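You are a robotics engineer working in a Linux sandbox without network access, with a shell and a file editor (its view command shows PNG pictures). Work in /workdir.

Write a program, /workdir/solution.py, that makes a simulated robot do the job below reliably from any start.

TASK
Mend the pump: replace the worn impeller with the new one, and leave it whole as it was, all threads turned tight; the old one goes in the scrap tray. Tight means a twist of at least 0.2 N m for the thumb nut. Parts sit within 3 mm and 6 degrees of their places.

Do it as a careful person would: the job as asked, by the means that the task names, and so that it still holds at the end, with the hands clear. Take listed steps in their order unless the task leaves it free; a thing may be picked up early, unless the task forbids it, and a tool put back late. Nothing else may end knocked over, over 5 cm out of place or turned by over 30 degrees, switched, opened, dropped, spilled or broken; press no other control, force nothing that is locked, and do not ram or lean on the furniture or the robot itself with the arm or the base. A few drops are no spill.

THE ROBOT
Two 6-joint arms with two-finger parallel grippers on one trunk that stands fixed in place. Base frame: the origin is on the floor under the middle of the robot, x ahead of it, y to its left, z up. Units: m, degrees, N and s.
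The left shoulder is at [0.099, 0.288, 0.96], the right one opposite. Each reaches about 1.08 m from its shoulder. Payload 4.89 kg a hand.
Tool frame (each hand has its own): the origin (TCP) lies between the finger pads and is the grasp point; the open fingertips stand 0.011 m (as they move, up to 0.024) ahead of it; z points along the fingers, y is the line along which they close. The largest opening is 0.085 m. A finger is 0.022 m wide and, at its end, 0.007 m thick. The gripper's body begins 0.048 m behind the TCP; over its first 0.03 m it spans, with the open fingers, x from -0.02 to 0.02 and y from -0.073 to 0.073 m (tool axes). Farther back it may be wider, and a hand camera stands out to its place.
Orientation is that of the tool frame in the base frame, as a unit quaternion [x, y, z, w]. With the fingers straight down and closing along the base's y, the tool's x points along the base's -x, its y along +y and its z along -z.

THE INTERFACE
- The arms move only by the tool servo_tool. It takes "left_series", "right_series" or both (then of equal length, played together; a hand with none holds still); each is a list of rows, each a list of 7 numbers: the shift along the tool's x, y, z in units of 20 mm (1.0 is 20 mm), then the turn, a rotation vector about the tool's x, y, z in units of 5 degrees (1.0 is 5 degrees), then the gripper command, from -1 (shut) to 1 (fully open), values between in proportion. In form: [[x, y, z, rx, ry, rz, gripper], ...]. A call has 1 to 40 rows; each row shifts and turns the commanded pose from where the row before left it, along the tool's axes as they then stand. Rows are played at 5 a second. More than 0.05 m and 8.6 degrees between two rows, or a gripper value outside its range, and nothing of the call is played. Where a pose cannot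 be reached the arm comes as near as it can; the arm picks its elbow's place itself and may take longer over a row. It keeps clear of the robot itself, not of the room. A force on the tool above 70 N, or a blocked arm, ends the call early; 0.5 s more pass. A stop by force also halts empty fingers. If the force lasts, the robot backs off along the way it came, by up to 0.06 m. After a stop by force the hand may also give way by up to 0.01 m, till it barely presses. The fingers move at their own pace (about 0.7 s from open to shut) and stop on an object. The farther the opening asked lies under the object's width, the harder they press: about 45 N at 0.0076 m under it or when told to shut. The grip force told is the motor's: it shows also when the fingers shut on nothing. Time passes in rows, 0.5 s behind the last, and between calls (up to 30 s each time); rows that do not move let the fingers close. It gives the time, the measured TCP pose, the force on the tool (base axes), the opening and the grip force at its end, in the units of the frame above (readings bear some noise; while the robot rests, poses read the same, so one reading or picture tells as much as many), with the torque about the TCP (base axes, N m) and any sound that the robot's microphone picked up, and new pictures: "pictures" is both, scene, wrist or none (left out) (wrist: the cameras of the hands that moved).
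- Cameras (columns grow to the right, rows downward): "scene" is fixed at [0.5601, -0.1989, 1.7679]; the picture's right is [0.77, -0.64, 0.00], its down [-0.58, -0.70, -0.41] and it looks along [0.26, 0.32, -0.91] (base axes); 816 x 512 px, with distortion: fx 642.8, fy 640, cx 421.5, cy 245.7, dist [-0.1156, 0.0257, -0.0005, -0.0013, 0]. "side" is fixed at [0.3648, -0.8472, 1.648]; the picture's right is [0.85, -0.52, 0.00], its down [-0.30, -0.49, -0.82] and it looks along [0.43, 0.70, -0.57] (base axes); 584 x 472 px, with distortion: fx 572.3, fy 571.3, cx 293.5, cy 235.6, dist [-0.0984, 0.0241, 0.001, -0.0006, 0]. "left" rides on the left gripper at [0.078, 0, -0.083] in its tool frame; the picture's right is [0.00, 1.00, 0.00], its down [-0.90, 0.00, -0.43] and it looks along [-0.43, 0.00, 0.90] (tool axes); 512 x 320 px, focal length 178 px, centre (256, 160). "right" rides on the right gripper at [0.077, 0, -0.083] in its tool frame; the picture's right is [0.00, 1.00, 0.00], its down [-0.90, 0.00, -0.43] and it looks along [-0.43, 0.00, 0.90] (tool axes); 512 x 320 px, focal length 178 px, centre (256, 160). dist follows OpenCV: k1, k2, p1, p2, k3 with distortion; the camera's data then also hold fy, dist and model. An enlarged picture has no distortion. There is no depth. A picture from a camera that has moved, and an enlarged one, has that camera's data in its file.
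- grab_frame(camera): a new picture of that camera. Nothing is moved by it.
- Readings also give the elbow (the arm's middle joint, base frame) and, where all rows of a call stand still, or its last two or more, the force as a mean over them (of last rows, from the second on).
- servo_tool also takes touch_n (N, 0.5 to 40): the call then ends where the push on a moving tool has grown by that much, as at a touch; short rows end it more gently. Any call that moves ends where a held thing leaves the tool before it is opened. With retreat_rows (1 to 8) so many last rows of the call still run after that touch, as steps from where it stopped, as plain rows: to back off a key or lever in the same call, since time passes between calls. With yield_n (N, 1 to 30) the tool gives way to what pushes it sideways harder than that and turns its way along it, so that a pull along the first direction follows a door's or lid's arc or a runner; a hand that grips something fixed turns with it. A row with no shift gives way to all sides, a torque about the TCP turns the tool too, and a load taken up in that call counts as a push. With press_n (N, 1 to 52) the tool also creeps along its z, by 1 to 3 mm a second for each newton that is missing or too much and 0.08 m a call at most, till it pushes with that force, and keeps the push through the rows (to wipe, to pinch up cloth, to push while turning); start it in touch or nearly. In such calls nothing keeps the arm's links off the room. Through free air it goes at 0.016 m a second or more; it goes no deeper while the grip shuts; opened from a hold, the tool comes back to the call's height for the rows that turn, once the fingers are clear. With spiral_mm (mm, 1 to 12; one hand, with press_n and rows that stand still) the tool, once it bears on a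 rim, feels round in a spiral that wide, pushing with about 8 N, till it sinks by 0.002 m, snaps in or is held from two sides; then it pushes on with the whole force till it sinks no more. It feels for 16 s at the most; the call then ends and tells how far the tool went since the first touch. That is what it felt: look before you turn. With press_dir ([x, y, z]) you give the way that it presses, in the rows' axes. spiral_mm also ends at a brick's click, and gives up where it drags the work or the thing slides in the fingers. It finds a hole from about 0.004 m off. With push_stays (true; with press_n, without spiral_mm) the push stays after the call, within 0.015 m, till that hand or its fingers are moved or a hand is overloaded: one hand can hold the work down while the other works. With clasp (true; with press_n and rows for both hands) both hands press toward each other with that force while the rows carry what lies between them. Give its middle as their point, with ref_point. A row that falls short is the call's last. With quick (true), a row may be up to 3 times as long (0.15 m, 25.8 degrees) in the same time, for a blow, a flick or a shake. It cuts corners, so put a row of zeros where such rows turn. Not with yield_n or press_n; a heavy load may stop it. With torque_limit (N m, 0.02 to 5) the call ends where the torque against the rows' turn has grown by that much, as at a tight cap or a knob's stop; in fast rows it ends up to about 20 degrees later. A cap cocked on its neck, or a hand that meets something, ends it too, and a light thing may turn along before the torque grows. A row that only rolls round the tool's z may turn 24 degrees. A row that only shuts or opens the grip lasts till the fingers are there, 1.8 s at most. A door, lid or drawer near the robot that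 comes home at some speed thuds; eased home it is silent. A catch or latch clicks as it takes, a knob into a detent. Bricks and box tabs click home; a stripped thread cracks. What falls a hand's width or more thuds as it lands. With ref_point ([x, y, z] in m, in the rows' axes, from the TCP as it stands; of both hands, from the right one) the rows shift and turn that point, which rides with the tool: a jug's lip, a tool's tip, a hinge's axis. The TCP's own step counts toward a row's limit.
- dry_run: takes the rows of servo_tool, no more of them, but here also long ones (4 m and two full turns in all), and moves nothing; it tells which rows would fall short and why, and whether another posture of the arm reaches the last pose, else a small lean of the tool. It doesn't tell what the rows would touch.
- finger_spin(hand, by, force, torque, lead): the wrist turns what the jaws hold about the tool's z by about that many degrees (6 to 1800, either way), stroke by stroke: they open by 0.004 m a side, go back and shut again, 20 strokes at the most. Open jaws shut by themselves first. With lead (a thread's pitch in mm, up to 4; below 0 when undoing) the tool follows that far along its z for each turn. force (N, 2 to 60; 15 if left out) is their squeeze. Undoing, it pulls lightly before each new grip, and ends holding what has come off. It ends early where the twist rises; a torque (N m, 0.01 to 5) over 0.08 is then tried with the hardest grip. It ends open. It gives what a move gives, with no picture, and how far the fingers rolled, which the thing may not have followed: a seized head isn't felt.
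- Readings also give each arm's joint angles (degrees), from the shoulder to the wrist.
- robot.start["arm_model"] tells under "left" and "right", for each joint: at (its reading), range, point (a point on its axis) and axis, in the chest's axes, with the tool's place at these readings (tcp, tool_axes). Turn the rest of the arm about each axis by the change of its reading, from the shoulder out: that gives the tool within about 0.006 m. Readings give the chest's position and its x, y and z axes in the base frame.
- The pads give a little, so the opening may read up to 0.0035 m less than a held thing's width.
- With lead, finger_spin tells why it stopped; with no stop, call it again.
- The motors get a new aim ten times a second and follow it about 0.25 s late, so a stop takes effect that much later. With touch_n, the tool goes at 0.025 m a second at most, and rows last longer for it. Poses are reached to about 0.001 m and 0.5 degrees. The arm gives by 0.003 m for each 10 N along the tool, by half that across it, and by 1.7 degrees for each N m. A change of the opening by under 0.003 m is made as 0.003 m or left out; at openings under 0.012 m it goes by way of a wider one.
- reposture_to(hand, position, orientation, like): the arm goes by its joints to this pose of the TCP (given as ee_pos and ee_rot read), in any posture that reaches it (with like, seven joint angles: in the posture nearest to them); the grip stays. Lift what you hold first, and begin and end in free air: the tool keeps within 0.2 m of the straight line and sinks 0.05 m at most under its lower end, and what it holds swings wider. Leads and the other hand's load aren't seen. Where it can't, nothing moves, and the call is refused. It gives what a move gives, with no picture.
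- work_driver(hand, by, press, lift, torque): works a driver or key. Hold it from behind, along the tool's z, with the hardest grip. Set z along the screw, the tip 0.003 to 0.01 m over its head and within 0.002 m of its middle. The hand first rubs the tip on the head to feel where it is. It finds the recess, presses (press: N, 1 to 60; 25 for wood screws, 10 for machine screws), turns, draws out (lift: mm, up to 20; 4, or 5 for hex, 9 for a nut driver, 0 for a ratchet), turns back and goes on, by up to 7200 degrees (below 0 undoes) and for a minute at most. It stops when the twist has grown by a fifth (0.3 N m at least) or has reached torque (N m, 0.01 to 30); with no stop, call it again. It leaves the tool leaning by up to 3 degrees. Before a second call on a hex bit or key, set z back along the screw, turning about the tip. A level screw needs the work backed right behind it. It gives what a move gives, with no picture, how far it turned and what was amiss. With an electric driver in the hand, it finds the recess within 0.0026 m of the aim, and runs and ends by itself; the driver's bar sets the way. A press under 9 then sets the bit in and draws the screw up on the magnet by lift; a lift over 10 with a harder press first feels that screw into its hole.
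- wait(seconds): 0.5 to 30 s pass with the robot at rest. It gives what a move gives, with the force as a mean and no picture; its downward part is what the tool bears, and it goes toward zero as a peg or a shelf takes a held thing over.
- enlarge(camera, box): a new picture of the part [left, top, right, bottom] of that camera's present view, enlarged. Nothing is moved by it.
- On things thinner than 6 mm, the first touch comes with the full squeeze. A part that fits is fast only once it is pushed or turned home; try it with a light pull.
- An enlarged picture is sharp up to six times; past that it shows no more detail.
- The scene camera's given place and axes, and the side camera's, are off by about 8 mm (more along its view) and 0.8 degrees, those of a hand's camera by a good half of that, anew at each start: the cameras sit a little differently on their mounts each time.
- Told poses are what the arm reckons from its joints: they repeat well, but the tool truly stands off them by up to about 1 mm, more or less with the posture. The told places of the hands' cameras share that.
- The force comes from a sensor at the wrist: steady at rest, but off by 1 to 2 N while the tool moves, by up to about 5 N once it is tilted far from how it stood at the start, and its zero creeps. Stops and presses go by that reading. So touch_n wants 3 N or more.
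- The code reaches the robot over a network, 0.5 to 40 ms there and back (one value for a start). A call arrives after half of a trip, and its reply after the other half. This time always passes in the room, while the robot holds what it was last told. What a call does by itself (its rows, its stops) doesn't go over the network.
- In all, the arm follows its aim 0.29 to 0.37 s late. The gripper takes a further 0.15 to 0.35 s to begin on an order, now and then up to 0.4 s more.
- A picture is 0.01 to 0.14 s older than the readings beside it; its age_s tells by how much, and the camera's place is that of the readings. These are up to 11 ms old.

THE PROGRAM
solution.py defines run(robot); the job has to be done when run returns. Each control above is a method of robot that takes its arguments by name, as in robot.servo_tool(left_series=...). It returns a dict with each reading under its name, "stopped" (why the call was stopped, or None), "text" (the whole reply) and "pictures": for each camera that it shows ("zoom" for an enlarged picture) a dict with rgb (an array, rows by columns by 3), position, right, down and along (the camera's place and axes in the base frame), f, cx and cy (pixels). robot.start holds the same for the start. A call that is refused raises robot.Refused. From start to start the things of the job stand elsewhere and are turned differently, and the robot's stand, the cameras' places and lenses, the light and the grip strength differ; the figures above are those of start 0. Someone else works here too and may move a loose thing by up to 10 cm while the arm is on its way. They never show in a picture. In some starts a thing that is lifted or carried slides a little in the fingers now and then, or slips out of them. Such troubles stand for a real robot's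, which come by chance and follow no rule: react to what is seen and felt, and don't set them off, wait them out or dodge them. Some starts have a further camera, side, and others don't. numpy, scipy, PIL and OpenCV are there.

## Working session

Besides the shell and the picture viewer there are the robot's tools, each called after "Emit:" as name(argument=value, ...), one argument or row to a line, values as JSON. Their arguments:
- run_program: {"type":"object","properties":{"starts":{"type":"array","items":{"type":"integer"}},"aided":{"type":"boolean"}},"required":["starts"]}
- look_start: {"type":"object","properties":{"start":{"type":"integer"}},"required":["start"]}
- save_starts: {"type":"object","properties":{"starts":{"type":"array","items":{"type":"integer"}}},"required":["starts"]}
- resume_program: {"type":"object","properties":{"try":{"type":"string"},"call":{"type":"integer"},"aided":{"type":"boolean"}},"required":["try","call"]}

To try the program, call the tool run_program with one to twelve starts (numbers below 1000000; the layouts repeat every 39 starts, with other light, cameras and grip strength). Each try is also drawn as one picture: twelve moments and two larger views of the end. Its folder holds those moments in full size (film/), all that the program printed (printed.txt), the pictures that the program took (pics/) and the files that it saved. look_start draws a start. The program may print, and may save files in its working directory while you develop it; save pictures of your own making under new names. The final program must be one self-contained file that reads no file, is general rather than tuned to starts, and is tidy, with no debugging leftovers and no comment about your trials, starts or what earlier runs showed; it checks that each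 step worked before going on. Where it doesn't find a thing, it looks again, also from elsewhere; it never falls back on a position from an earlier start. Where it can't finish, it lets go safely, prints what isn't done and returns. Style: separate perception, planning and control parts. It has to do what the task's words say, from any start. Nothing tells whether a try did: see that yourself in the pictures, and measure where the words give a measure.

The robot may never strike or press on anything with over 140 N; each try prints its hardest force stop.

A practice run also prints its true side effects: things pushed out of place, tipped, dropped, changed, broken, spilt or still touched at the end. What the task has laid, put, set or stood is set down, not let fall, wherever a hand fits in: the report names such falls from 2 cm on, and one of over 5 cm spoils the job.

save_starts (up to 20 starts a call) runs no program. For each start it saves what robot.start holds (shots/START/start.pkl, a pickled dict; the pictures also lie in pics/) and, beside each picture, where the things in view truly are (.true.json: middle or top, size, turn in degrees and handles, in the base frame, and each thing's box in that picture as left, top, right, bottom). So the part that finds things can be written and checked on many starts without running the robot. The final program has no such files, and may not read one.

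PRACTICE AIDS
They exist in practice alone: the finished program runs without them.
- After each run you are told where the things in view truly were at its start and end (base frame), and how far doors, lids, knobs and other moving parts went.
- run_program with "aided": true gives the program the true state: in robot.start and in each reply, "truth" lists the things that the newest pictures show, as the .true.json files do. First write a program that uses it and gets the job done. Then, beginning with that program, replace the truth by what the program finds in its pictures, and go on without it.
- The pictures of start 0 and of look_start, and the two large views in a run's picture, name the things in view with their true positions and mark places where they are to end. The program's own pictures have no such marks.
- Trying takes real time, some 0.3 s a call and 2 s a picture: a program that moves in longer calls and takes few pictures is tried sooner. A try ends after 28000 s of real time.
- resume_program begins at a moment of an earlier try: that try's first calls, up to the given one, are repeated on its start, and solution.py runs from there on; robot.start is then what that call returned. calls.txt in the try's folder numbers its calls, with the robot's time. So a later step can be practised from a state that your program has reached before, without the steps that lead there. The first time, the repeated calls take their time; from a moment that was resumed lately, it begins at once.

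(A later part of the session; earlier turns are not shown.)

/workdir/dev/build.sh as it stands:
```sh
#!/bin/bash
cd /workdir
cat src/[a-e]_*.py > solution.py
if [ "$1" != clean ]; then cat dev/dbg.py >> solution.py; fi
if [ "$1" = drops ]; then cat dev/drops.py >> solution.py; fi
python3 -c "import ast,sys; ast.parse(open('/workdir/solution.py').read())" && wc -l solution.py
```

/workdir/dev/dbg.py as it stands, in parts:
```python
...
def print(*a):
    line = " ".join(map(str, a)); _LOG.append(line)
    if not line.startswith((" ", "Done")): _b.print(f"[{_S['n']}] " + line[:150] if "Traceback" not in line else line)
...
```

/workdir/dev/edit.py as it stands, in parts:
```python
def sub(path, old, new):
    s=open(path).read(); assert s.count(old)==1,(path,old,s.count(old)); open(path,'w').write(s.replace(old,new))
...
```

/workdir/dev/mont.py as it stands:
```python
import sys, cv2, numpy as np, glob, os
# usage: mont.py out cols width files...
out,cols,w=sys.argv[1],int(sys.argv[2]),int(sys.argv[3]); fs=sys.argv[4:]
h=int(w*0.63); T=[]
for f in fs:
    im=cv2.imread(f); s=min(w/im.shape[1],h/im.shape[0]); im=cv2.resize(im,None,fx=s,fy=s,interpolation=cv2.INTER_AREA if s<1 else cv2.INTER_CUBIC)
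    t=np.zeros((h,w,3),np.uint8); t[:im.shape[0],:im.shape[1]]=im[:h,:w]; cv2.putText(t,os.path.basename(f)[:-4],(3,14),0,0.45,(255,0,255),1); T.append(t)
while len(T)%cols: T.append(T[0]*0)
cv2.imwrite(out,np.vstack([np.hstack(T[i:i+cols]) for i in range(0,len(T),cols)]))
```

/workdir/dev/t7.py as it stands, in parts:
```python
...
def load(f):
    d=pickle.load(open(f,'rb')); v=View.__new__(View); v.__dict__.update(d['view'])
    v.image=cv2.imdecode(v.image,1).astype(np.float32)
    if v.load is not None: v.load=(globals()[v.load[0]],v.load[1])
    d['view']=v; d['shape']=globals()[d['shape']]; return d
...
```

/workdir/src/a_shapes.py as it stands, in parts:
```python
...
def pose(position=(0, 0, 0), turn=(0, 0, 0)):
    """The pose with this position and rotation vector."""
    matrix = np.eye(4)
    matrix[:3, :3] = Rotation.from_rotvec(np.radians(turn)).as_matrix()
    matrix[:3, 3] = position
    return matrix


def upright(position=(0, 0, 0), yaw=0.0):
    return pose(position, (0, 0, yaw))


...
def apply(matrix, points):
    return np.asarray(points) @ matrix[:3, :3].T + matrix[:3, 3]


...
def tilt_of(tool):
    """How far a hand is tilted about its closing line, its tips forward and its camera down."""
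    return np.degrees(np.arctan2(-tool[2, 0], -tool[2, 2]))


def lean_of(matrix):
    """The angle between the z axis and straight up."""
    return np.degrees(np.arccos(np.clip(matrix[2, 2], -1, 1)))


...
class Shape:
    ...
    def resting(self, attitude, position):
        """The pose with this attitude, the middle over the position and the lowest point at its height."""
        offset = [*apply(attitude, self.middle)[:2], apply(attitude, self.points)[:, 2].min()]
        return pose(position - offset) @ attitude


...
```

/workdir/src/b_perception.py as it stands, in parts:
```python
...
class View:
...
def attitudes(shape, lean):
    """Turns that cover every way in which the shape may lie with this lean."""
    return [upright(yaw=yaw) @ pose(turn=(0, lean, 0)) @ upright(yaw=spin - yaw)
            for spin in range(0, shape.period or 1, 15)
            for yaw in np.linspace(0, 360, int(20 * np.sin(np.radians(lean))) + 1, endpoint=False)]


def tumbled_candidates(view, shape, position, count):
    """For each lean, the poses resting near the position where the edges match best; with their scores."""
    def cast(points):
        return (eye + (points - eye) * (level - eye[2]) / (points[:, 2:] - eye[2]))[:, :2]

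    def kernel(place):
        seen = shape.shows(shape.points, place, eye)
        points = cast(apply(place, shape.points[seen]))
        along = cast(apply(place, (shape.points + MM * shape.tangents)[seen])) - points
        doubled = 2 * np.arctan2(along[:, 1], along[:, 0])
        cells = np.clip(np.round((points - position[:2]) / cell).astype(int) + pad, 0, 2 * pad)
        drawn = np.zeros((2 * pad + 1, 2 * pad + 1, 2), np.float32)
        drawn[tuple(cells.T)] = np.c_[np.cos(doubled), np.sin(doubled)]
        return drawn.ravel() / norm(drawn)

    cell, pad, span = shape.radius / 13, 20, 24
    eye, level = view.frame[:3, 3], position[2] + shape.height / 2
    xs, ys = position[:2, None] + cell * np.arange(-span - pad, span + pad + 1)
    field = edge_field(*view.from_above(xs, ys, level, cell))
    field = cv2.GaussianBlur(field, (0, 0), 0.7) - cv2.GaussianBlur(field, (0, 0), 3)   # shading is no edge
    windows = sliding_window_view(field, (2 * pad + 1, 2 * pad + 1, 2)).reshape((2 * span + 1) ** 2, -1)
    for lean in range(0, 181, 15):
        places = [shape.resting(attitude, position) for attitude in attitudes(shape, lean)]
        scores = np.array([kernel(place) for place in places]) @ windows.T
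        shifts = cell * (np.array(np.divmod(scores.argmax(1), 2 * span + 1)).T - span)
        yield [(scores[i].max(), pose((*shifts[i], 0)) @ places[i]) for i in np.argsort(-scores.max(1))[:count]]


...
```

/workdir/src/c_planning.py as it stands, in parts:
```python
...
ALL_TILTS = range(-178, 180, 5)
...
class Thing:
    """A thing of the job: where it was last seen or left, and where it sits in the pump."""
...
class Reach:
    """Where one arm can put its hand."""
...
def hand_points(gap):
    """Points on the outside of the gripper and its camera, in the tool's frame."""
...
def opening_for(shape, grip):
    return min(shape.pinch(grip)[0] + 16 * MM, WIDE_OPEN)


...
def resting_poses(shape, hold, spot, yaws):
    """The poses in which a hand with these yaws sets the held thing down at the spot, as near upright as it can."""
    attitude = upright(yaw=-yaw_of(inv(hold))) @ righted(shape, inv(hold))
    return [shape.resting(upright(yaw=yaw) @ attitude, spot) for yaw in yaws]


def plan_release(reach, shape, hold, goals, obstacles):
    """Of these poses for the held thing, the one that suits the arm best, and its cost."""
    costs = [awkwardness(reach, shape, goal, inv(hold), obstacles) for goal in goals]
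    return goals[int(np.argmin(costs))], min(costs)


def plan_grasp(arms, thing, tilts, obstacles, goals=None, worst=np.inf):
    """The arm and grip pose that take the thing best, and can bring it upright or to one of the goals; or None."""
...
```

```bash
cd /workdir; cat dev/dbg.py dev/drops.py dev/t_common.py dev/lg.sh dev/edit.py; ls runs
```

```text
# ---- debug harness (development only)
import pickle as _pickle, time as _time, traceback as _tb, sys as _sys
np.set_printoptions(precision=1, suppress=True, linewidth=220)
import builtins as _b
_LOG = []
def print(*a):
    line = " ".join(map(str, a)); _LOG.append(line)
    if not line.startswith((" ", "Done")): _b.print(f"[{_S['n']}] " + line[:150] if "Traceback" not in line else line)
_S = {"n": 0, "t": 0.0, "truth": {}, "k": 0}
def _show(p): return None if p is None else np.r_[p[:3, 3] * 1000, turn_of(p)]
def _stack():
    return ">".join(f.name for f in _tb.extract_stack()[:-2] if not f.name.startswith(("_", "<")) and f.name not in ("run", "attempt", "call") and "solution" in f.filename)
def _name(shape): return next(k for k, v in globals().items() if v is shape)
def _overlay(view, shape, place, tag):
    k = 1.5 if view.size[0] < 900 else 1
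    im = cv2.resize(np.clip(view.image, 0, 255).astype("u1")[:, :, ::-1], None, fx=k, fy=k)
    if place is not None:
        w = apply(place, shape.points); seen = view.sees(w) & ~hidden_by_solids(shape.solids, shape.points, apply(inv(place), view.frame[:3, 3]))
        for (u, v), s in zip((view.project(w) + .5) * k - .5, seen):
            if abs(u) < 1e4 and abs(v) < 1e4: cv2.circle(im, (int(u * 16), int(v * 16)), 18, (0, 255, 0) if s else (255, 0, 255), -1, cv2.LINE_AA, 4)
    _S["k"] += 1
    cv2.putText(im, f"{_S['n']} {tag}", (3, 20), 0, 0.7, (255, 255, 0), 2)
    cv2.imwrite(f"o{_S['n']:03d}_{_S['k']:03d}_{tag.split()[0]}.jpg", im)
def _keep(view, shape, guess, result, kind, *more):
    v = dict(view.__dict__); v["image"] = cv2.imencode(".png", np.clip(view.image + .5, 0, 255).astype("u1"))[1]
    if v["load"] is not None: v["load"] = (_name(v["load"][0]), v["load"][1])
    _pickle.dump(dict(view=v, shape=_name(shape), guess=guess, result=result, kind=kind, more=more, stack=_stack()), open(f"v{_S['n']:03d}_{_S['k']:03d}_{kind}_{_name(shape)}.pkl", "wb"))
class _Robot:
    def __init__(self, robot): self._r = robot; self.start = robot.start; self.Refused = robot.Refused
    def __getattr__(self, name):
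        def call(**kw):
            r = getattr(self._r, name)(**kw); _S["n"] += 1; _S["t"] = r.get("time", _S["t"])
            if name == "servo_tool":
                s = "left" if "left_series" in kw else "right"
                T = pose(r[s + "_ee_pos"]); T[:3, :3] = Rotation.from_quat(r[s + "_ee_rot"]).as_matrix()
                opt = {k: v for k, v in kw.items() if "series" not in k}
                print(f"  #{_S['n']} t{r['time']:.0f} {s[0]} {len(kw[s + '_series'])}r {opt or ''} p{T[:3, 3] * 1000} yaw{yaw_of(T):.1f} lean{lean_of(T):.1f} j7 {r[s + '_joint angles'][6]:.0f} gap{r[s + '_finger_gap'] * 1000:.1f} F{np.array(r[s + '_wrist_force'])} Tz{r[s + '_ft_torque'][2]:.3f} {_stack()}"
                      + (" STOP " + r['stopped'].replace("stopped in ", "").replace("; the commanded pose is now the measured one", "").replace("the force on the tool changed by as much as was asked", "touch").replace("the torque grew by the amount asked", "torque") if r["stopped"] else "") + "".join(" ** " + l for l in r["text"].splitlines() if l.strip() and "joints allow" not in l and not l.startswith(("left_", "right_", "time", "chest", "truth", "stopped"))and len(l) < 300))
            else:
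                print(f"  #{_S['n']} {name} {kw} {_stack()}")
            for th in r.get("truth") or []:
                if "centre" not in th: continue
                key = (th["name"], tuple(th["centre"]), th.get("tilt"), th.get("yaw"))
                if key not in _S["truth"] and name != "servo_tool":
                    _S["truth"][key] = 1; print("      truth", th["name"], th["centre"], "yaw", th.get("yaw"), "tilt", th.get("tilt"), "foot", th.get("foot_top_z"))
            return r
        return call
_find, _fif, _run, _calibrate, _seated = find, find_in_fingers, run, calibrate, Repair.check_seated
def find(view, shape, guess, reach, *a, **k):
    t = _time.process_time(); p = _find(view, shape, guess, reach, *a, **k)
    share = match(view, shape, p, 2.5).share if p is not None else 0
    print(f"    find {_name(shape)} guess {_show(guess)} -> {_show(p)} share {share:.2f} ({_time.process_time() - t:.1f}s)")
    _overlay(view, shape, p if p is not None else guess, f"{_name(shape)} {share:.2f}"); _keep(view, shape, guess, p, "find", reach, k.get("play"))
    return p
def find_in_fingers(view, shape, hold):
    t = _time.process_time(); p = _fif(view, shape, hold)
    share = match(view, shape, p, 2.5).share if p is not None else 0
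    print(f"    held {_name(shape)} at {hold[:3, 3] * 1000} change {None if p is None else np.r_[(p - hold)[:3, 3] * 1000, turn_of(p @ inv(hold))]} share {share:.2f} ({_time.process_time() - t:.1f}s)")
    _overlay(view, shape, p if p is not None else hold, f"held{_name(shape)} {share:.2f}"); _keep(view, shape, hold, p, "held")
    return p
def calibrate(*a):
    r = _calibrate(*a); print("    calibrate", _show(r[0]), "mount", np.array2string(_show(r[1]), precision=2), "share", round(r[2], 2)); return r
_fit, _tumbled = fit, find_tumbled
def fit(views, shape, guess, play, doubt):
    r = _fit(views, shape, guess, play, doubt)
    who = _sys._getframe(1).f_code.co_name
    if who.startswith(("check", "grasp", "retrieve")):
        print(f"    {who} {_name(shape)} {np.r_[(r.place - guess)[:3, 3] * 1000, turn_of(r.place @ inv(guess))]} share {r.share:.2f}"); _overlay(views[0], shape, r.place, f"{who}{_name(shape)} {r.share:.2f}"); _keep(views[0], shape, guess, r.place, who)
    return r
def find_tumbled(views, shape, positions, allowed):
    t = _time.process_time(); ps = list(_tumbled(views, shape, positions, allowed)); p = ps[0] if ps else None
    if len(ps) > 1: print("    also", [((apply(q, shape.middle) * 1000).round().tolist(), round(lean_of(q))) for q in ps[1:4]])
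    shares = [round(float(_fit([v], shape, p, LOOSE / 5, 2 * MM).share), 2) if p is not None else 0 for v in views]
    print(f"    tumbled {_name(shape)} {len(positions)} places -> {None if p is None else (apply(p, shape.middle) * 1000, 'lean', round(lean_of(p)), p[:3, 2].round(2).tolist())} share {shares} ({_time.process_time() - t:.1f}s)")
    for v, sh in zip(views, shares):
        _overlay(v, shape, p, f"tumbled{_name(shape)} {sh}"); _keep(v, shape, None, p, "tumbled", positions)
    return iter(ps)
_heed = Arm._heed_readings
def _heeding(self):
    print(f"      miss {(self.tool - self.aim)[:3, 3] * 1000} {turn_of(self.tool @ inv(self.aim))}"); _heed(self)
Arm._heed_readings = _heeding
def run(robot):
    t = _time.time()
    try: _run(_Robot(robot))
    except Exception: print(_tb.format_exc())
    print("sim", _S["t"], "real", round(_time.time() - t), "calls", _S["n"])
    open("log.txt", "w").write("\n".join(_LOG))

# ---- practice only: let parts go on purpose, to try the recovery
_bring = Workshop.bring_over
_D = {}
def _dropping(self, arm, goals, height):
    thing = arm.load
    if not _D:
        _D["rng"] = np.random.default_rng(int(abs(self.pump.place[:3, 3].sum()) * 1e7) % 100000)
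    rng = _D["rng"]
    _D.setdefault(thing.name, int(rng.integers(1, 3)) if thing.name != "new impeller" else 1)
    _D[thing.name] -= 1
    if _D[thing.name] == 0:
        share = rng.uniform(0.3, 0.9)
        tool = hand_pose(arm.tool[:3, 3] * (1 - share) + goals[0][:3, 3] * share, yaw_of(arm.tool), rng.choice([-55, -40, -25, 25]))
        if not arm.reach.allows(raised(tool, 0.05)):
            tool = hand_pose(tool[:3, 3], yaw_of(arm.tool), 0)
        tool = raised(tool, self.safe_height(arm, [tool]) - tool[2, 3] + rng.uniform(0, 0.02))
        self.travel(arm, tool)
        arm.release(arm.gap + 0.02)
        raise thing.in_doubt("was let go for the test")
    return _bring(self, arm, goals, height)
Workshop.bring_over = _dropping
import pickle,json,time,glob,sys,os
src=''.join(open(f).read() for f in sorted(glob.glob('/workdir/src/[a-z]_*.py')))
exec(compile(src,'src','exec'))
np.set_printoptions(precision=2,suppress=True,linewidth=200)
def overlay(view,items,k=2.0,crop=None,txt=''):
    im=cv2.resize(np.clip(view.image,0,255).astype('u1')[:,:,::-1],None,fx=k,fy=k,interpolation=cv2.INTER_CUBIC)
    for shape,place in items:
        if place is None: continue
        w=apply(place,shape.points); seen=view.sees(w)&~hidden_by_solids(shape.solids,shape.points,apply(inv(place),view.frame[:3,3]))
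        for (u,v),s in zip((view.project(w)+.5)*k-.5,seen):
            if abs(u)<1e4 and abs(v)<1e4: cv2.circle(im,(int(u*16),int(v*16)),14,(0,255,0) if s else (255,0,255),-1,cv2.LINE_AA,4)
    if crop is not None:
        u,v=(view.project(crop[0])*k).astype(int); h=crop[1]; im=np.pad(im,((h,h),(h,h),(0,0)))[v:v+2*h,u:u+2*h].copy()
    cv2.putText(im,txt,(3,16),0,0.55,(255,255,0),2)
    return im
def sheet(T,cols,out='/workdir/dev/m.png'):
    T=list(T)
    while len(T)%cols: T.append(T[0]*0)
    cv2.imwrite(out,np.vstack([np.hstack(T[i:i+cols]) for i in range(0,len(T),cols)]))
def truth(s,cam='scene'):
    j=json.load(open(f'/workdir/shots/{s}/pics/000_{cam}.true.json')); L=j if isinstance(j,list) else j['things']
    return {t['name']:t for t in L}
def show(p): return None if p is None else np.r_[p[:3,3]*1000,turn_of(p)]
#!/bin/bash
# lg.sh RUN FROM TO
awk -v a="$2" -v b="$3" '{ if (match($0, /^  #[0-9]+/)) n = substr($0, 4, RLENGTH - 3) + 0; if (n >= a && n <= b) print }' /workdir/runs/$1/log.txt | grep -v "miss " | sed -E 's/[a-z_]+>([a-z_]+>)*([a-z_]+>[a-z_]+>[a-z_]+)/\2/; s/np.float64//g; s/array//g' | cut -c1-${4:-210}
def sub(path, old, new):
    s=open(path).read(); assert s.count(old)==1,(path,old,s.count(old)); open(path,'w').write(s.replace(old,new))
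A='/workdir/src/a_shapes.py'; P='/workdir/src/b_perception.py'; L='/workdir/src/c_planning.py'; C='/workdir/src/d_control.py'; J='/workdir/src/e_job.py'
002_start0
003_start0
004_start0
005_start0
006_start1
007_start1
008_start1
009_start1
010_start0
010_start1
011_start12
011_start13
011_start14
011_start2
011_start3
011_start4
011_start5
011_start9
012_start10
012_start11
012_start12
012_start14
012_start15
012_start17
012_start19
012_start2
012_start4
012_start6
012_start7
012_start8
013_start39
013_start40
013_start44
013_start49
013_start54
013_start55
013_start57
013_start79
013_start8
013_start84
013_start89
013_start94
014_start79
015_start79
016_start40
016_start55
016_start57
016_start79
017_start41
017_start42
017_start43
017_start45
017_start46
017_start47
```

```bash
cd /workdir; export OMP_NUM_THREADS=1 OPENBLAS_NUM_THREADS=1; cat > dev/t23.py <<'EOF'
exec(open('/workdir/dev/t_common.py').read())
start=pickle.load(open('/workdir/shots/0/start.pkl','rb'))
class A: pass
arms=[]
for s in ('left','right'):
    a=A(); a.reach=Reach(start,s); a.side=s; arms.append(a)
rng=np.random.default_rng(1)
NO=np.zeros((0,4))
for nm,leans in (('NUT',(42,90,180)),('NEW_IMPELLER',(128,180)),('PLATE',(29,180)),('COVER',(138,180))):
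    shape=globals()[nm]
    for lean in leans:
        for trial in range(4):
            pos=np.array([rng.uniform(.7,.92),rng.uniform(-.1,.35),.725])
            place=shape.resting(upright(yaw=rng.uniform(0,360))@pose(turn=(0,lean,0))@upright(yaw=rng.uniform(0,360) if nm!='COVER' else 0),pos)
            th=Thing(nm,shape,place)
            t=time.process_time()
            ch=plan_grasp(arms,th,ALL_TILTS,NO)
            if ch is None: print(nm,lean,pos,'NONE'); continue
            arm,grip=ch; tool=place@grip
            goals=resting_poses(shape,inv(grip),np.array([.82,.35,.725]),range(0,360,15))
            goal,c=plan_release(arm.reach,shape,inv(grip),goals,NO)
            tool2=goal@grip
            low=apply(tool,hand_points(opening_for(shape,grip)))[:,2].min()-.725
            low2=apply(tool2,hand_points(opening_for(shape,grip)))[:,2].min()-.725
            print(f"{nm} lean {lean} at {pos[:2]} {arm.side} tilt {tilt_of(tool):.0f} roll {np.degrees(np.arcsin(tool[2,1])):.0f} low {low*1000:.1f} -> lean {lean_of(goal):.0f} tilt {tilt_of(tool2):.0f} low {low2*1000:.1f} cost {c:.1f} ({time.process_time()-t:.1f}s)")
EOF
python3 dev/t23.py
```

```text
NUT lean 42 at [0.81 0.33] left tilt -20 roll 1 low 6.8 -> lean 0 tilt 22 low 6.4 cost 0.0 (0.4s)
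NUT lean 42 at [0.77 0.09] left tilt -20 roll 2 low 6.5 -> lean 0 tilt 22 low 6.4 cost 0.0 (0.4s)
NUT lean 42 at [ 0.82 -0.09] right tilt 19 roll 1 low 7.1 -> lean 0 tilt -23 low 6.4 cost inf (0.4s)
NUT lean 42 at [0.77 0.25] left tilt 19 roll 1 low 7.0 -> lean 0 tilt -23 low 6.4 cost 0.0 (0.4s)
NUT lean 90 at [0.73 0.08] left tilt -48 roll -1 low 1.9 -> lean 0 tilt 42 low 6.1 cost 0.0 (0.4s)
NUT lean 90 at [0.87 0.03] left tilt 42 roll 2 low 1.7 -> lean 0 tilt -48 low 6.0 cost 0.2 (0.4s)
NUT lean 90 at [0.91 0.23] left tilt 42 roll 0 low 2.5 -> lean 0 tilt -48 low 6.0 cost 0.2 (0.4s)
NUT lean 90 at [0.74 0.34] left tilt 42 roll -2 low 1.8 -> lean 0 tilt -48 low 6.0 cost 0.2 (0.4s)
NUT lean 180 at [0.84 0.25] left tilt 42 roll -0 low 2.6 -> lean 78 tilt -60 low 0.8 cost 0.3 (0.4s)
NUT lean 180 at [0.71 0.14] left tilt 42 roll 0 low 2.6 -> lean 78 tilt -60 low 0.8 cost 0.3 (0.5s)
NUT lean 180 at [0.84 0.28] left tilt 42 roll -0 low 2.6 -> lean 78 tilt -60 low 0.8 cost 0.3 (0.4s)
NUT lean 180 at [0.88 0.13] left tilt 42 roll -0 low 2.6 -> lean 78 tilt -60 low 0.8 cost 0.3 (0.4s)
NEW_IMPELLER lean 128 at [0.73 0.27] right tilt 35 roll 1 low 16.8 -> lean 32 tilt -61 low 4.8 cost inf (0.4s)
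NEW_IMPELLER lean 128 at [0.74 0.26] left tilt 35 roll 1 low 19.4 -> lean 32 tilt -61 low 4.8 cost 0.3 (0.4s)
NEW_IMPELLER lean 128 at [0.89 0.29] left tilt 38 roll -19 low 3.1 -> lean 32 tilt -61 low 4.8 cost 0.3 (0.4s)
NEW_IMPELLER lean 128 at [ 0.76 -0.1 ] right tilt 35 roll 1 low 16.9 -> lean 32 tilt -61 low 4.8 cost inf (0.4s)
NEW_IMPELLER lean 180 at [0.88 0.03] right tilt 47 roll 0 low 6.8 -> lean 72 tilt -61 low 15.2 cost inf (0.4s)
NEW_IMPELLER lean 180 at [0.88 0.33] left tilt 47 roll 0 low 6.8 -> lean 72 tilt -61 low 15.3 cost 0.3 (0.4s)
NEW_IMPELLER lean 180 at [0.9  0.09] right tilt 47 roll -0 low 6.8 -> lean 72 tilt -61 low 15.2 cost inf (0.4s)
NEW_IMPELLER lean 180 at [0.85 0.31] left tilt 47 roll -0 low 6.8 -> lean 72 tilt -61 low 15.3 cost 0.3 (0.4s)
PLATE lean 29 at [0.85 0.01] right tilt 16 roll -1 low 25.8 -> lean 0 tilt -13 low 13.0 cost inf (0.4s)
PLATE lean 29 at [ 0.88 -0.07] right tilt -12 roll -0 low 27.1 -> lean 0 tilt 17 low 13.0 cost inf (0.4s)
PLATE lean 29 at [0.78 0.04] right tilt 16 roll 0 low 25.9 -> lean 0 tilt -13 low 13.0 cost inf (0.4s)
PLATE lean 29 at [ 0.79 -0.1 ] left tilt 16 roll -1 low 25.6 -> lean 0 tilt -13 low 13.0 cost 0.0 (0.4s)
PLATE lean 180 at [0.72 0.18] left tilt -58 roll 0 low 7.7 -> lean 74 tilt 48 low 10.0 cost 0.0 (0.5s)
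PLATE lean 180 at [0.84 0.09] left tilt -58 roll -0 low 7.7 -> lean 74 tilt 48 low 10.1 cost 0.0 (0.5s)
PLATE lean 180 at [0.88 0.05] left tilt -58 roll 0 low 7.7 -> lean 76 tilt 46 low 14.6 cost 0.0 (0.5s)
PLATE lean 180 at [0.92 0.01] left tilt -58 roll 0 low 7.7 -> lean 76 tilt 46 low 14.6 cost 0.0 (0.5s)
COVER lean 138 at [0.76 0.24] left tilt -61 roll 0 low 7.5 -> lean 30 tilt 47 low 35.1 cost 0.0 (0.1s)
COVER lean 138 at [0.73 0.07] right tilt -61 roll 0 low 7.5 -> lean 30 tilt 47 low 35.1 cost inf (0.0s)
COVER lean 138 at [0.85 0.11] left tilt -56 roll 0 low 8.1 -> lean 36 tilt 46 low 38.2 cost 0.0 (0.1s)
COVER lean 138 at [0.88 0.23] left tilt -56 roll 0 low 8.1 -> lean 36 tilt 46 low 38.2 cost 0.0 (0.1s)
COVER lean 180 at [0.8  0.07] left tilt 47 roll 0 low 20.9 -> lean 72 tilt -61 low 54.7 cost 0.3 (0.1s)
COVER lean 180 at [0.74 0.03] right tilt 47 roll 0 low 20.9 -> lean 72 tilt -61 low 54.7 cost inf (0.0s)
COVER lean 180 at [0.77 0.16] right tilt 47 roll -0 low 20.9 -> lean 72 tilt -61 low 54.7 cost inf (0.1s)
COVER lean 180 at [0.87 0.26] left tilt 47 roll -0 low 20.9 -> lean 72 tilt -61 low 54.7 cost 0.3 (0.1s)
```

```bash
cd /workdir; export OMP_NUM_THREADS=1 OPENBLAS_NUM_THREADS=1; timeout 550 python3 dev/t19.py COVER 2>&1 | tail -30
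```

```text
017_start43 543 COVER wide MISS [] [] (array([0.72, 0.22, 0.75]), 0.0) 15.2
017_start43 596 COVER wide MISS [] [] (array([0.72, 0.22, 0.75]), 0.0) 14.7
017_start45 333 COVER wide MISS [] [] (array([1.01, 0.18, 0.75]), 138.0) 15.6
017_start45 369 COVER wide MISS [] [] (array([1.01, 0.18, 0.75]), 138.0) 14.8
('COVER', False, False, 'ok') 17
('COVER', False, True, 'MISS') 4
('COVER', False, True, 'ok') 16
('COVER', True, np.False_, 'ok') 8
('COVER', True, True, 'ok') 4
```

```bash
cd /workdir; cp -r src dev/src_018; dev/build.sh drops
```

```text
1823 solution.py
```

Emit:
run_program(
  starts=[41,42,43,45,46,47],
  aided=true,
)

```text
start 41: the program ran to its end; ended at 1616 s after 435 calls; force stops 0; side effects: pump worn on the floor; pump worn was dropped, not set down; picture: runs/018_start41/film.png
truly, at the start (base frame, m): new impeller middle [0.815, -0.114, 0.739], turned -163.0 degrees; pump cover middle [0.829, 0.16, 0.821], turned -90.0 degrees; thumb nut middle [0.835, 0.22, 0.809], turned -90.0 degrees; thumb nut middle [0.835, 0.1, 0.809], turned -90.0 degrees; scrap tray top [0.855, -0.28, 0.729], turned -90.0 degrees
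truly, at the end (base frame, m): new impeller middle [0.815, -0.114, 0.739], turned -163.0 degrees; inlet plate middle [0.883, 0.383, 0.737], turned -121.0 degrees; pump cover middle [0.75, 0.449, 0.75], turned -75.0 degrees; thumb nut middle [0.799, 0.332, 0.733], turned -97.0 degrees; thumb nut middle [0.819, 0.029, 0.733], turned 90.0 degrees; worn impeller middle [0.215, -0.138, 0.014], turned -8.0 degrees; scrap tray top [0.855, -0.28, 0.729], turned -90.0 degrees
[71] Setback: the first nut was let go for the test.
[73] Looking for the first nut.
[128] Setback: the second nut was let go for the test.
[130] Looking for the second nut.
[151] Setback: the second nut slipped out of the fingers.
[153] Looking for the second nut.
[195] Setback: the inlet plate was let go for the test.
[197] Looking for the inlet plate.
[207] The inlet plate lies tilted by 180 degrees.
[222] Looking for the inlet plate.
[244] Setback: the worn impeller was let go for the test.
[246] Looking for the worn impeller.
[270] Setback: the worn impeller is not to be found.
[272] Looking for the worn impeller.
[297] Setback: the worn impeller is not to be found.
[299] Looking for the worn impeller.
[324] Setback: the worn impeller is not to be found.
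[326] Looking for the worn impeller.
[351] Setback: the worn impeller is not to be found.
[353] Looking for the worn impeller.
[378] Setback: the worn impeller is not to be found.
[380] Looking for the worn impeller.
[405] Setback: the worn impeller is not to be found.
[407] Looking for the worn impeller.
[432] Setback: the worn impeller is not to be found.
[432] Giving up, as there were too many setbacks. Not done: put the worn impeller in the scrap tray; fit the new impeller; fit the inlet plate; fit the cove
[435] sim 1616.5 real 2726 calls 435

start 42: the program did not end by itself; ended at 526 s after 238 calls; force stops 0; side effects: none; picture: runs/018_start42/film.png
truly, at the start (base frame, m): new impeller middle [0.83, 0.022, 0.739], turned -2.0 degrees; pump cover middle [0.829, 0.26, 0.821], turned -90.0 degrees; thumb nut middle [0.835, 0.32, 0.809], turned -90.0 degrees; thumb nut middle [0.835, 0.2, 0.809], turned -90.0 degrees; scrap tray top [0.855, -0.18, 0.729], turned -90.0 degrees
truly, at the end (base frame, m): new impeller middle [0.83, 0.022, 0.739], turned -2.0 degrees; inlet plate middle [0.835, 0.26, 0.799], turned -90.0 degrees; pump cover middle [0.769, 0.489, 0.75], turned -88.0 degrees; thumb nut middle [0.815, 0.42, 0.733], turned -161.0 degrees; thumb nut middle [0.804, 0.1, 0.733], turned 107.0 degrees; worn impeller middle [0.835, 0.26, 0.791], turned -90.0 degrees; scrap tray top [0.855, -0.18, 0.729], turned -90.0 degrees; hose clamps box middle [1.205, 0.55, 0.75], turned -78.0 degrees
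[71] Setback: the first nut was let go for the test.
[73] Looking for the first nut.
[147] Setback: the second nut was let go for the test.
[149] Looking for the second nut.
[158] The second nut lies tilted by 179 degrees.
[176] Looking for the second nut.
[185] The second nut lies tilted by 90 degrees.
[203] Looking for the second nut.
[225] Setback: the cover was let go for the test.
[227] Looking for the cover.

start 43: the program ran to its end; ended at 2390 s after 803 calls; force stops 0; side effects: none; picture: runs/018_start43/film.png
truly, at the start (base frame, m): new impeller middle [0.781, -0.168, 0.739], turned -7.0 degrees; inlet plate middle [0.885, 0.11, 0.799], turned -90.0 degrees; pump cover middle [0.879, 0.11, 0.821], turned -90.0 degrees; thumb nut middle [0.885, 0.17, 0.809], turned -90.0 degrees; thumb nut middle [0.885, 0.05, 0.809], turned -90.0 degrees; scrap tray top [0.926, -0.117, 0.729], turned 58.0 degrees
truly, at the end (base frame, m): inlet plate middle [0.885, 0.11, 0.799], turned 12.0 degrees; pump cover middle [0.879, 0.109, 0.821], turned -90.0 degrees; thumb nut middle [0.885, 0.17, 0.81], turned -24.0 degrees; thumb nut middle [0.885, 0.05, 0.809], turned -60.0 degrees; worn impeller middle [0.925, -0.117, 0.743], turned -165.0 degrees; scrap tray top [0.926, -0.117, 0.729], turned 58.0 degrees
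[120] Setback: the second nut was let go for the test.
[122] Looking for the second nut.
[221] Setback: the worn impeller was let go for the test.
[223] Looking for the worn impeller.
[261] Setback: the new impeller was let go for the test.
[263] Looking for the new impeller.
[300] Setback: the inlet plate is not seen between the fingers.
[302] Looking for the inlet plate.
[324] Setback: the inlet plate was let go for the test.
[326] Looking for the inlet plate.
[337] The inlet plate lies tilted by 179 degrees.
[353] Looking for the inlet plate.
[395] Setback: the cover was let go for the test.
[397] Looking for the cover.
[420] Setback: the cover is not to be found.
[421] Looking for the cover.
[444] Setback: the cover is not to be found.
[445] Looking for the cover.
[468] Setback: the cover is not to be found.
[469] Looking for the cover.
[492] Setback: the cover is not to be found.
[493] Looking for the cover.
[516] Setback: the cover is not to be found.
[517] Looking for the cover.
[540] The cover lies tilted by 70 degrees.
[591] Setback: the first nut was let go for the test.
[593] Looking for the first nut.
[602] The first nut lies tilted by 179 degrees.
[620] Looking for the first nut.
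[643] The first nut lies tilted by 90 degrees.
[660] Looking for the first nut.
[803] sim 2389.7 real 4040 calls 803

start 45: the program did not end by itself; ended at 1043 s after 473 calls; force stops 0; side effects: none; picture: runs/018_start45/film.png
truly, at the start (base frame, m): new impeller middle [0.833, -0.07, 0.739], turned 75.0 degrees; pump cover middle [0.829, 0.11, 0.821], turned -90.0 degrees; thumb nut middle [0.835, 0.17, 0.809], turned -90.0 degrees; thumb nut middle [0.835, 0.05, 0.809], turned -90.0 degrees; scrap tray top [0.734, -0.229, 0.729], turned -105.0 degrees; scrap tray middle [0.734, -0.229, 0.737], turned -105.0 degrees
truly, at the end (base frame, m): new impeller middle [0.835, 0.109, 0.791], turned 0.0 degrees; inlet plate middle [0.835, 0.11, 0.799], turned -92.0 degrees; pump cover middle [0.829, 0.109, 0.821], turned -90.0 degrees; thumb nut middle [0.835, 0.17, 0.811], turned 96.0 degrees; thumb nut middle [1.148, 0.557, 0.73], turned -162.0 degrees; worn impeller middle [0.734, -0.229, 0.743], turned 180.0 degrees; scrap tray top [0.734, -0.229, 0.729], turned -105.0 degrees; leaflet middle [1.097, -0.088, 0.858], turned -99.0 degrees
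[71] Setback: the first nut was let go for the test.
[73] Looking for the first nut.
[82] The first nut lies tilted by 180 degrees.
[100] Looking for the first nut.
[109] The first nut lies tilted by 90 degrees.
[127] Looking for the first nut.
[199] Setback: the cover was let go for the test.
[201] Looking for the cover.
[223] Setback: the inlet plate was let go for the test.
[225] Looking for the inlet plate.
[233] The inlet plate lies tilted by 9 degrees.
[284] Setback: the worn impeller was let go for the test.
[286] Looking for the worn impeller.
[325] Setback: the new impeller was let go for the test.
[327] Looking for the new impeller.
[335] The new impeller lies tilted by 38 degrees.
[467] Setback: the second nut was let go for the test.
[469] Looking for the second nut.

start 46: the program did not end by itself; ended at 177 s after 83 calls; force stops 0; side effects: none; picture: runs/018_start46/film.png
truly, at the start (base frame, m): new impeller middle [0.676, -0.071, 0.739], turned 173.0 degrees; pump cover middle [0.829, 0.16, 0.821], turned -90.0 degrees; thumb nut middle [0.835, 0.22, 0.809], turned -90.0 degrees; thumb nut middle [0.835, 0.1, 0.809], turned -90.0 degrees; scrap tray top [0.855, -0.28, 0.729], turned -90.0 degrees; scrap tray middle [0.855, -0.28, 0.737], turned -90.0 degrees
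truly, at the end (base frame, m): new impeller middle [0.676, -0.071, 0.739], turned 173.0 degrees; inlet plate middle [0.835, 0.16, 0.8], turned -90.0 degrees; pump cover middle [0.828, 0.159, 0.822], turned -90.0 degrees; thumb nut middle [0.843, 0.271, 0.736], turned 104.0 degrees; thumb nut middle [0.835, 0.1, 0.809], turned -90.0 degrees; scrap tray top [0.855, -0.28, 0.729], turned -90.0 degrees; leaflet middle [1.107, -0.083, 0.858], turned -88.0 degrees; hose clamps box middle [1.205, 0.45, 0.75], turned -78.0 degrees
[71] Setback: the first nut was let go for the test.
[73] Looking for the first nut.

start 47: the program did not end by itself; ended at 1070 s after 475 calls; force stops 0; side effects: none; picture: runs/018_start47/film.png
truly, at the start (base frame, m): new impeller middle [0.897, 0.068, 0.739], turned -133.0 degrees; inlet plate middle [0.885, 0.21, 0.799], turned -90.0 degrees; pump cover middle [0.879, 0.21, 0.821], turned -90.0 degrees; thumb nut middle [0.885, 0.27, 0.809], turned -90.0 degrees; thumb nut middle [0.885, 0.15, 0.809], turned -90.0 degrees; scrap tray top [0.905, -0.23, 0.729], turned -90.0 degrees
truly, at the end (base frame, m): new impeller middle [0.885, 0.209, 0.791], turned -90.0 degrees; inlet plate middle [0.886, 0.21, 0.799], turned -50.0 degrees; pump cover middle [0.879, 0.209, 0.821], turned -90.0 degrees; thumb nut middle [0.885, 0.27, 0.811], turned -117.0 degrees; thumb nut middle [1.009, 0.301, 0.739], turned -6.0 degrees; worn impeller middle [0.905, -0.23, 0.743], turned -90.0 degrees; scrap tray top [0.905, -0.23, 0.729], turned -90.0 degrees; leaflet middle [1.118, 0.116, 0.858], turned -91.0 degrees
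[71] Setback: the first nut was let go for the test.
[73] Looking for the first nut.
[226] Setback: the worn impeller was let go for the test.
[228] Looking for the worn impeller.
[268] Setback: the new impeller was let go for the test.
[270] Looking for the new impeller.
[325] Setback: the inlet plate was let go for the test.
[327] Looking for the inlet plate.
[368] Setback: the cover was let go for the test.
[370] Looking for the cover.
[381] The cover lies tilted by 11 degrees.
[468] Setback: the second nut was let go for the test.
[470] Looking for the second nut.
```

```bash
cd /workdir; for s in 42 45 46 47; do echo == $s; ls runs/018_start$s | grep -v -E '^(o|v)[0-9]' | tr '\n' ' '; echo; tail -5 runs/018_start$s/printed.txt; tail -3 runs/018_start$s/calls.txt | cut -c1-200; ls -la --time-style=full-iso runs/018_start$s | sort -k6,7 | tail -4; done; free -m; df -h /workdir | tail -1
```

```text
== 42
calls.txt film film.png pics printed.txt solution.py 
[176] Looking for the second nut.
[185] The second nut lies tilted by 90 degrees.
[203] Looking for the second nut.
[225] Setback: the cover was let go for the test.
[227] Looking for the cover.
236 502.5 s enlarge
237 523.7 s servo_tool
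238 525.8 s servo_tool
-rw-r--r--  1 agent agent   71033 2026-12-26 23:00:47.340255421 +0000 o236_051_tumbledCOVER.jpg
-rw-r--r--  1 agent agent  174947 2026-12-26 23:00:47.350255858 +0000 v236_051_tumbled_COVER.pkl
drwxr-xr-x  2 agent agent    4096 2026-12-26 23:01:44.896544450 +0000 film
drwxr-xr-x  4 agent agent    4096 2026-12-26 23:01:44.968544453 +0000 .
== 45
calls.txt film film.png pics printed.txt solution.py 
[325] Setback: the new impeller was let go for the test.
[327] Looking for the new impeller.
[335] The new impeller lies tilted by 38 degrees.
[467] Setback: the second nut was let go for the test.
[469] Looking for the second nut.
471 1042.1 s servo_tool
472 1042.3 s grab_frame
473 1042.7 s enlarge
-rw-r--r--  1 agent agent   56723 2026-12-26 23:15:08.182988793 +0000 o473_105_NUT.jpg
-rw-r--r--  1 agent agent  159185 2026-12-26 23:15:08.196772823 +0000 v473_105_find_NUT.pkl
drwxr-xr-x  2 agent agent    4096 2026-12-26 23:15:54.136580269 +0000 film
drwxr-xr-x  4 agent agent   12288 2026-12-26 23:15:55.004580306 +0000 .
== 46
calls.txt film film.png pics printed.txt solution.py 
[71] Setback: the first nut was let go for the test.
[73] Looking for the first nut.
81 169.5 s servo_tool
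82 176.8 s servo_tool
83 176.8 s enlarge
-rw-r--r--  1 agent agent  170176 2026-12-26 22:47:40.365362633 +0000 v083_025_find_NUT.pkl
drwxr-xr-x  2 agent agent    4096 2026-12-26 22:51:08.980517628 +0000 pics
drwxr-xr-x  2 agent agent    4096 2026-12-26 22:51:25.280518315 +0000 film
drwxr-xr-x  4 agent agent    4096 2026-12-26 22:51:25.300518316 +0000 .
== 47
calls.txt film film.png pics printed.txt solution.py 
[368] Setback: the cover was let go for the test.
[370] Looking for the cover.
[381] The cover lies tilted by 11 degrees.
[468] Setback: the second nut was let go for the test.
[470] Looking for the second nut.
473 1069.8 s servo_tool
474 1070.0 s grab_frame
475 1070.4 s enlarge
-rw-r--r--  1 agent agent   63314 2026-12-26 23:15:55.424640563 +0000 o475_103_NUT.jpg
-rw-r--r--  1 agent agent  180491 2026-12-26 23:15:55.434538190 +0000 v475_103_find_NUT.pkl
drwxr-xr-x  2 agent agent    4096 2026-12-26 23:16:39.924582200 +0000 film
drwxr-xr-x  4 agent agent   12288 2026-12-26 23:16:42.144582294 +0000 .
               total        used        free      shared  buff/cache   available
Mem:            3984         357        3390          13         468        3627
Swap:              0           0           0
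/dev/vda        252G  4.3G   77G   6% /
```

```bash
cd /workdir; cat > dev/e16.py <<'EOF'
from edit import *
sub(P,'''    for lean in range(0, 181, 15):
        places = [shape.resting(attitude, position) for attitude in attitudes(shape, lean)]
        scores = np.array([kernel(place) for place in places]) @ windows.T
        shifts = cell * (np.array(np.divmod(scores.argmax(1), 2 * span + 1)).T - span)
        yield [(scores[i].max(), pose((*shifts[i], 0)) @ places[i]) for i in np.argsort(-scores.max(1))[:count]]
''','''    return [best_with(lean) for lean in range(0, 181, 15)]
''')
sub(P,'''    cell, pad, span = shape.radius / 13, 20, 24
''','''    def best_with(lean):
        places = [shape.resting(attitude, position) for attitude in attitudes(shape, lean)]
        scores = np.array([kernel(place) for place in places]) @ windows.T
        shifts = cell * (np.array(np.divmod(scores.argmax(1), 2 * span + 1)).T - span)
        return [(scores[i].max(), pose((*shifts[i], 0)) @ places[i]) for i in np.argsort(-scores.max(1))[:count]]

    cell, pad, span = shape.radius / 13, 20, 24
''')
EOF
cd dev; python3 e16.py; cd ..; dev/lg.sh 018_start43 388 450 230 | grep -v "servo\|  #[0-9]* t" | head -60
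```

```text
  #390 enlarge {'camera': 'left', 'box': [130, 121, 378, 276]} take>grasp>view
    grasp COVER [-0.2  0.1  0.8  0.  -0.   0.1] share 0.74
Setback: the cover was let go for the test.
Looking for the cover.
  #400 grab_frame {'camera': 'left'} seek>sightings>view
      truth inlet plate [0.885, 0.109, 0.799] yaw 12.0 tilt 0 foot [0.787, 0.812]
      truth pump cover [0.774, 0.092, 0.766] yaw -150.0 tilt 70 foot [0.688, 0.844]
  #401 enlarge {'camera': 'left', 'box': [99, 35, 413, 230]} seek>sightings>view
    find COVER guess [870.1 150.1 724.6   0.    0.   15.1] -> None share 0.00 (2.0s)
    find COVER guess [885.  110.1 795.6   0.   -0.    0.2] -> None share 0.00 (1.5s)
    tumbled COVER 16 places -> None share [0] (19.5s)
  #403 grab_frame {'camera': 'scene'} sightings>spot_from_afar>view
    find COVER guess [870.1 150.1 724.6   0.    0.   15.1] -> None share 0.00 (5.2s)
  #404 grab_frame {'camera': 'side'} sightings>spot_from_afar>view
    find COVER guess [870.1 150.1 724.6   0.    0.   15.1] -> None share 0.00 (6.1s)
  #406 grab_frame {'camera': 'left'} seek>sightings>view
  #407 enlarge {'camera': 'left', 'box': [86, 18, 425, 230]} seek>sightings>view
    find COVER guess [870.1 150.1 724.6   0.    0.   15.1] -> None share 0.00 (2.0s)
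    find COVER guess [885.  110.1 795.6   0.   -0.    0.2] -> None share 0.00 (1.5s)
    tumbled COVER 15 places -> None share [0] (16.5s)
  #409 grab_frame {'camera': 'left'} seek>sightings>view
  #410 enlarge {'camera': 'left', 'box': [88, 21, 414, 225]} seek>sightings>view
    find COVER guess [870.1 150.1 724.6   0.    0.   15.1] -> None share 0.00 (2.1s)
    find COVER guess [885.  110.1 795.6   0.   -0.    0.2] -> None share 0.00 (1.6s)
    tumbled COVER 17 places -> None share [0] (17.4s)
  #412 grab_frame {'camera': 'left'} seek>sightings>view
  #413 enlarge {'camera': 'left', 'box': [100, 29, 414, 225]} seek>sightings>view
    find COVER guess [870.1 150.1 724.6   0.    0.   15.1] -> None share 0.00 (2.0s)
    find COVER guess [885.  110.1 795.6   0.   -0.    0.2] -> None share 0.00 (1.7s)
    tumbled COVER 19 places -> None share [0] (16.8s)
  #415 grab_frame {'camera': 'left'} seek>sightings>view
  #416 enlarge {'camera': 'left', 'box': [96, 33, 416, 233]} seek>sightings>view
    find COVER guess [870.1 150.1 724.6   0.    0.   15.1] -> None share 0.00 (1.7s)
    find COVER guess [885.  110.1 795.6   0.   -0.    0.2] -> None share 0.00 (1.2s)
    tumbled COVER 13 places -> None share [0] (10.7s)
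  #419 grab_frame {'camera': 'right'} seek>sightings>view
  #420 enlarge {'camera': 'right', 'box': [92, 28, 414, 229]} seek>sightings>view
    find COVER guess [870.1 150.1 724.6   0.    0.   15.1] -> None share 0.00 (1.9s)
    find COVER guess [885.  110.1 795.6   0.   -0.    0.2] -> None share 0.00 (1.5s)
    tumbled COVER 14 places -> None share [0] (17.4s)
Setback: the cover is not to be found.
Looking for the cover.
  #424 grab_frame {'camera': 'left'} seek>sightings>view
  #425 enlarge {'camera': 'left', 'box': [98, 35, 412, 231]} seek>sightings>view
    find COVER guess [870.1 150.1 724.6   0.    0.   15.1] -> None share 0.00 (1.6s)
    find COVER guess [885.  110.1 795.6   0.   -0.    0.2] -> None share 0.00 (1.4s)
    tumbled COVER 16 places -> None share [0] (19.3s)
  #427 grab_frame {'camera': 'scene'} sightings>spot_from_afar>view
    find COVER guess [870.1 150.1 724.6   0.    0.   15.1] -> None share 0.00 (5.2s)
  #428 grab_frame {'camera': 'side'} sightings>spot_from_afar>view
    find COVER guess [870.1 150.1 724.6   0.    0.   15.1] -> None share 0.00 (5.0s)
  #430 grab_frame {'camera': 'left'} seek>sightings>view
  #431 enlarge {'camera': 'left', 'box': [85, 17, 425, 229]} seek>sightings>view
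    find COVER guess [870.1 150.1 724.6   0.    0.   15.1] -> None share 0.00 (2.0s)
    find COVER guess [885.  110.1 795.6   0.   -0.    0.2] -> None share 0.00 (1.5s)
    tumbled COVER 15 places -> None share [0] (17.6s)
  #433 grab_frame {'camera': 'left'} seek>sightings>view
  #434 enlarge {'camera': 'left', 'box': [87, 21, 413, 225]} seek>sightings>view
    find COVER guess [870.1 150.1 724.6   0.    0.   15.1] -> None share 0.00 (1.7s)
    find COVER guess [885.  110.1 795.6   0.   -0.    0.2] -> None share 0.00 (1.3s)
```

```bash
cd /workdir; ls runs/018_start43/o4[01]*tumbled* runs/018_start43/o53*tumb* | tr '\n' ' '; python3 dev/mont.py dev/m.png 3 450 $(ls runs/018_start43/o4[01]*tumbled* | head -4) $(ls runs/018_start43/o53*tumb* | tail -2)
```

```text
runs/018_start43/o401_096_tumbledCOVER.jpg runs/018_start43/o407_101_tumbledCOVER.jpg runs/018_start43/o410_104_tumbledCOVER.jpg runs/018_start43/o413_107_tumbledCOVER.jpg runs/018_start43/o416_110_tumbledCOVER.jpg runs/018_start43/o530_204_tumbledCOVER.jpg runs/018_start43/o533_207_tumbledCOVER.jpg 
```

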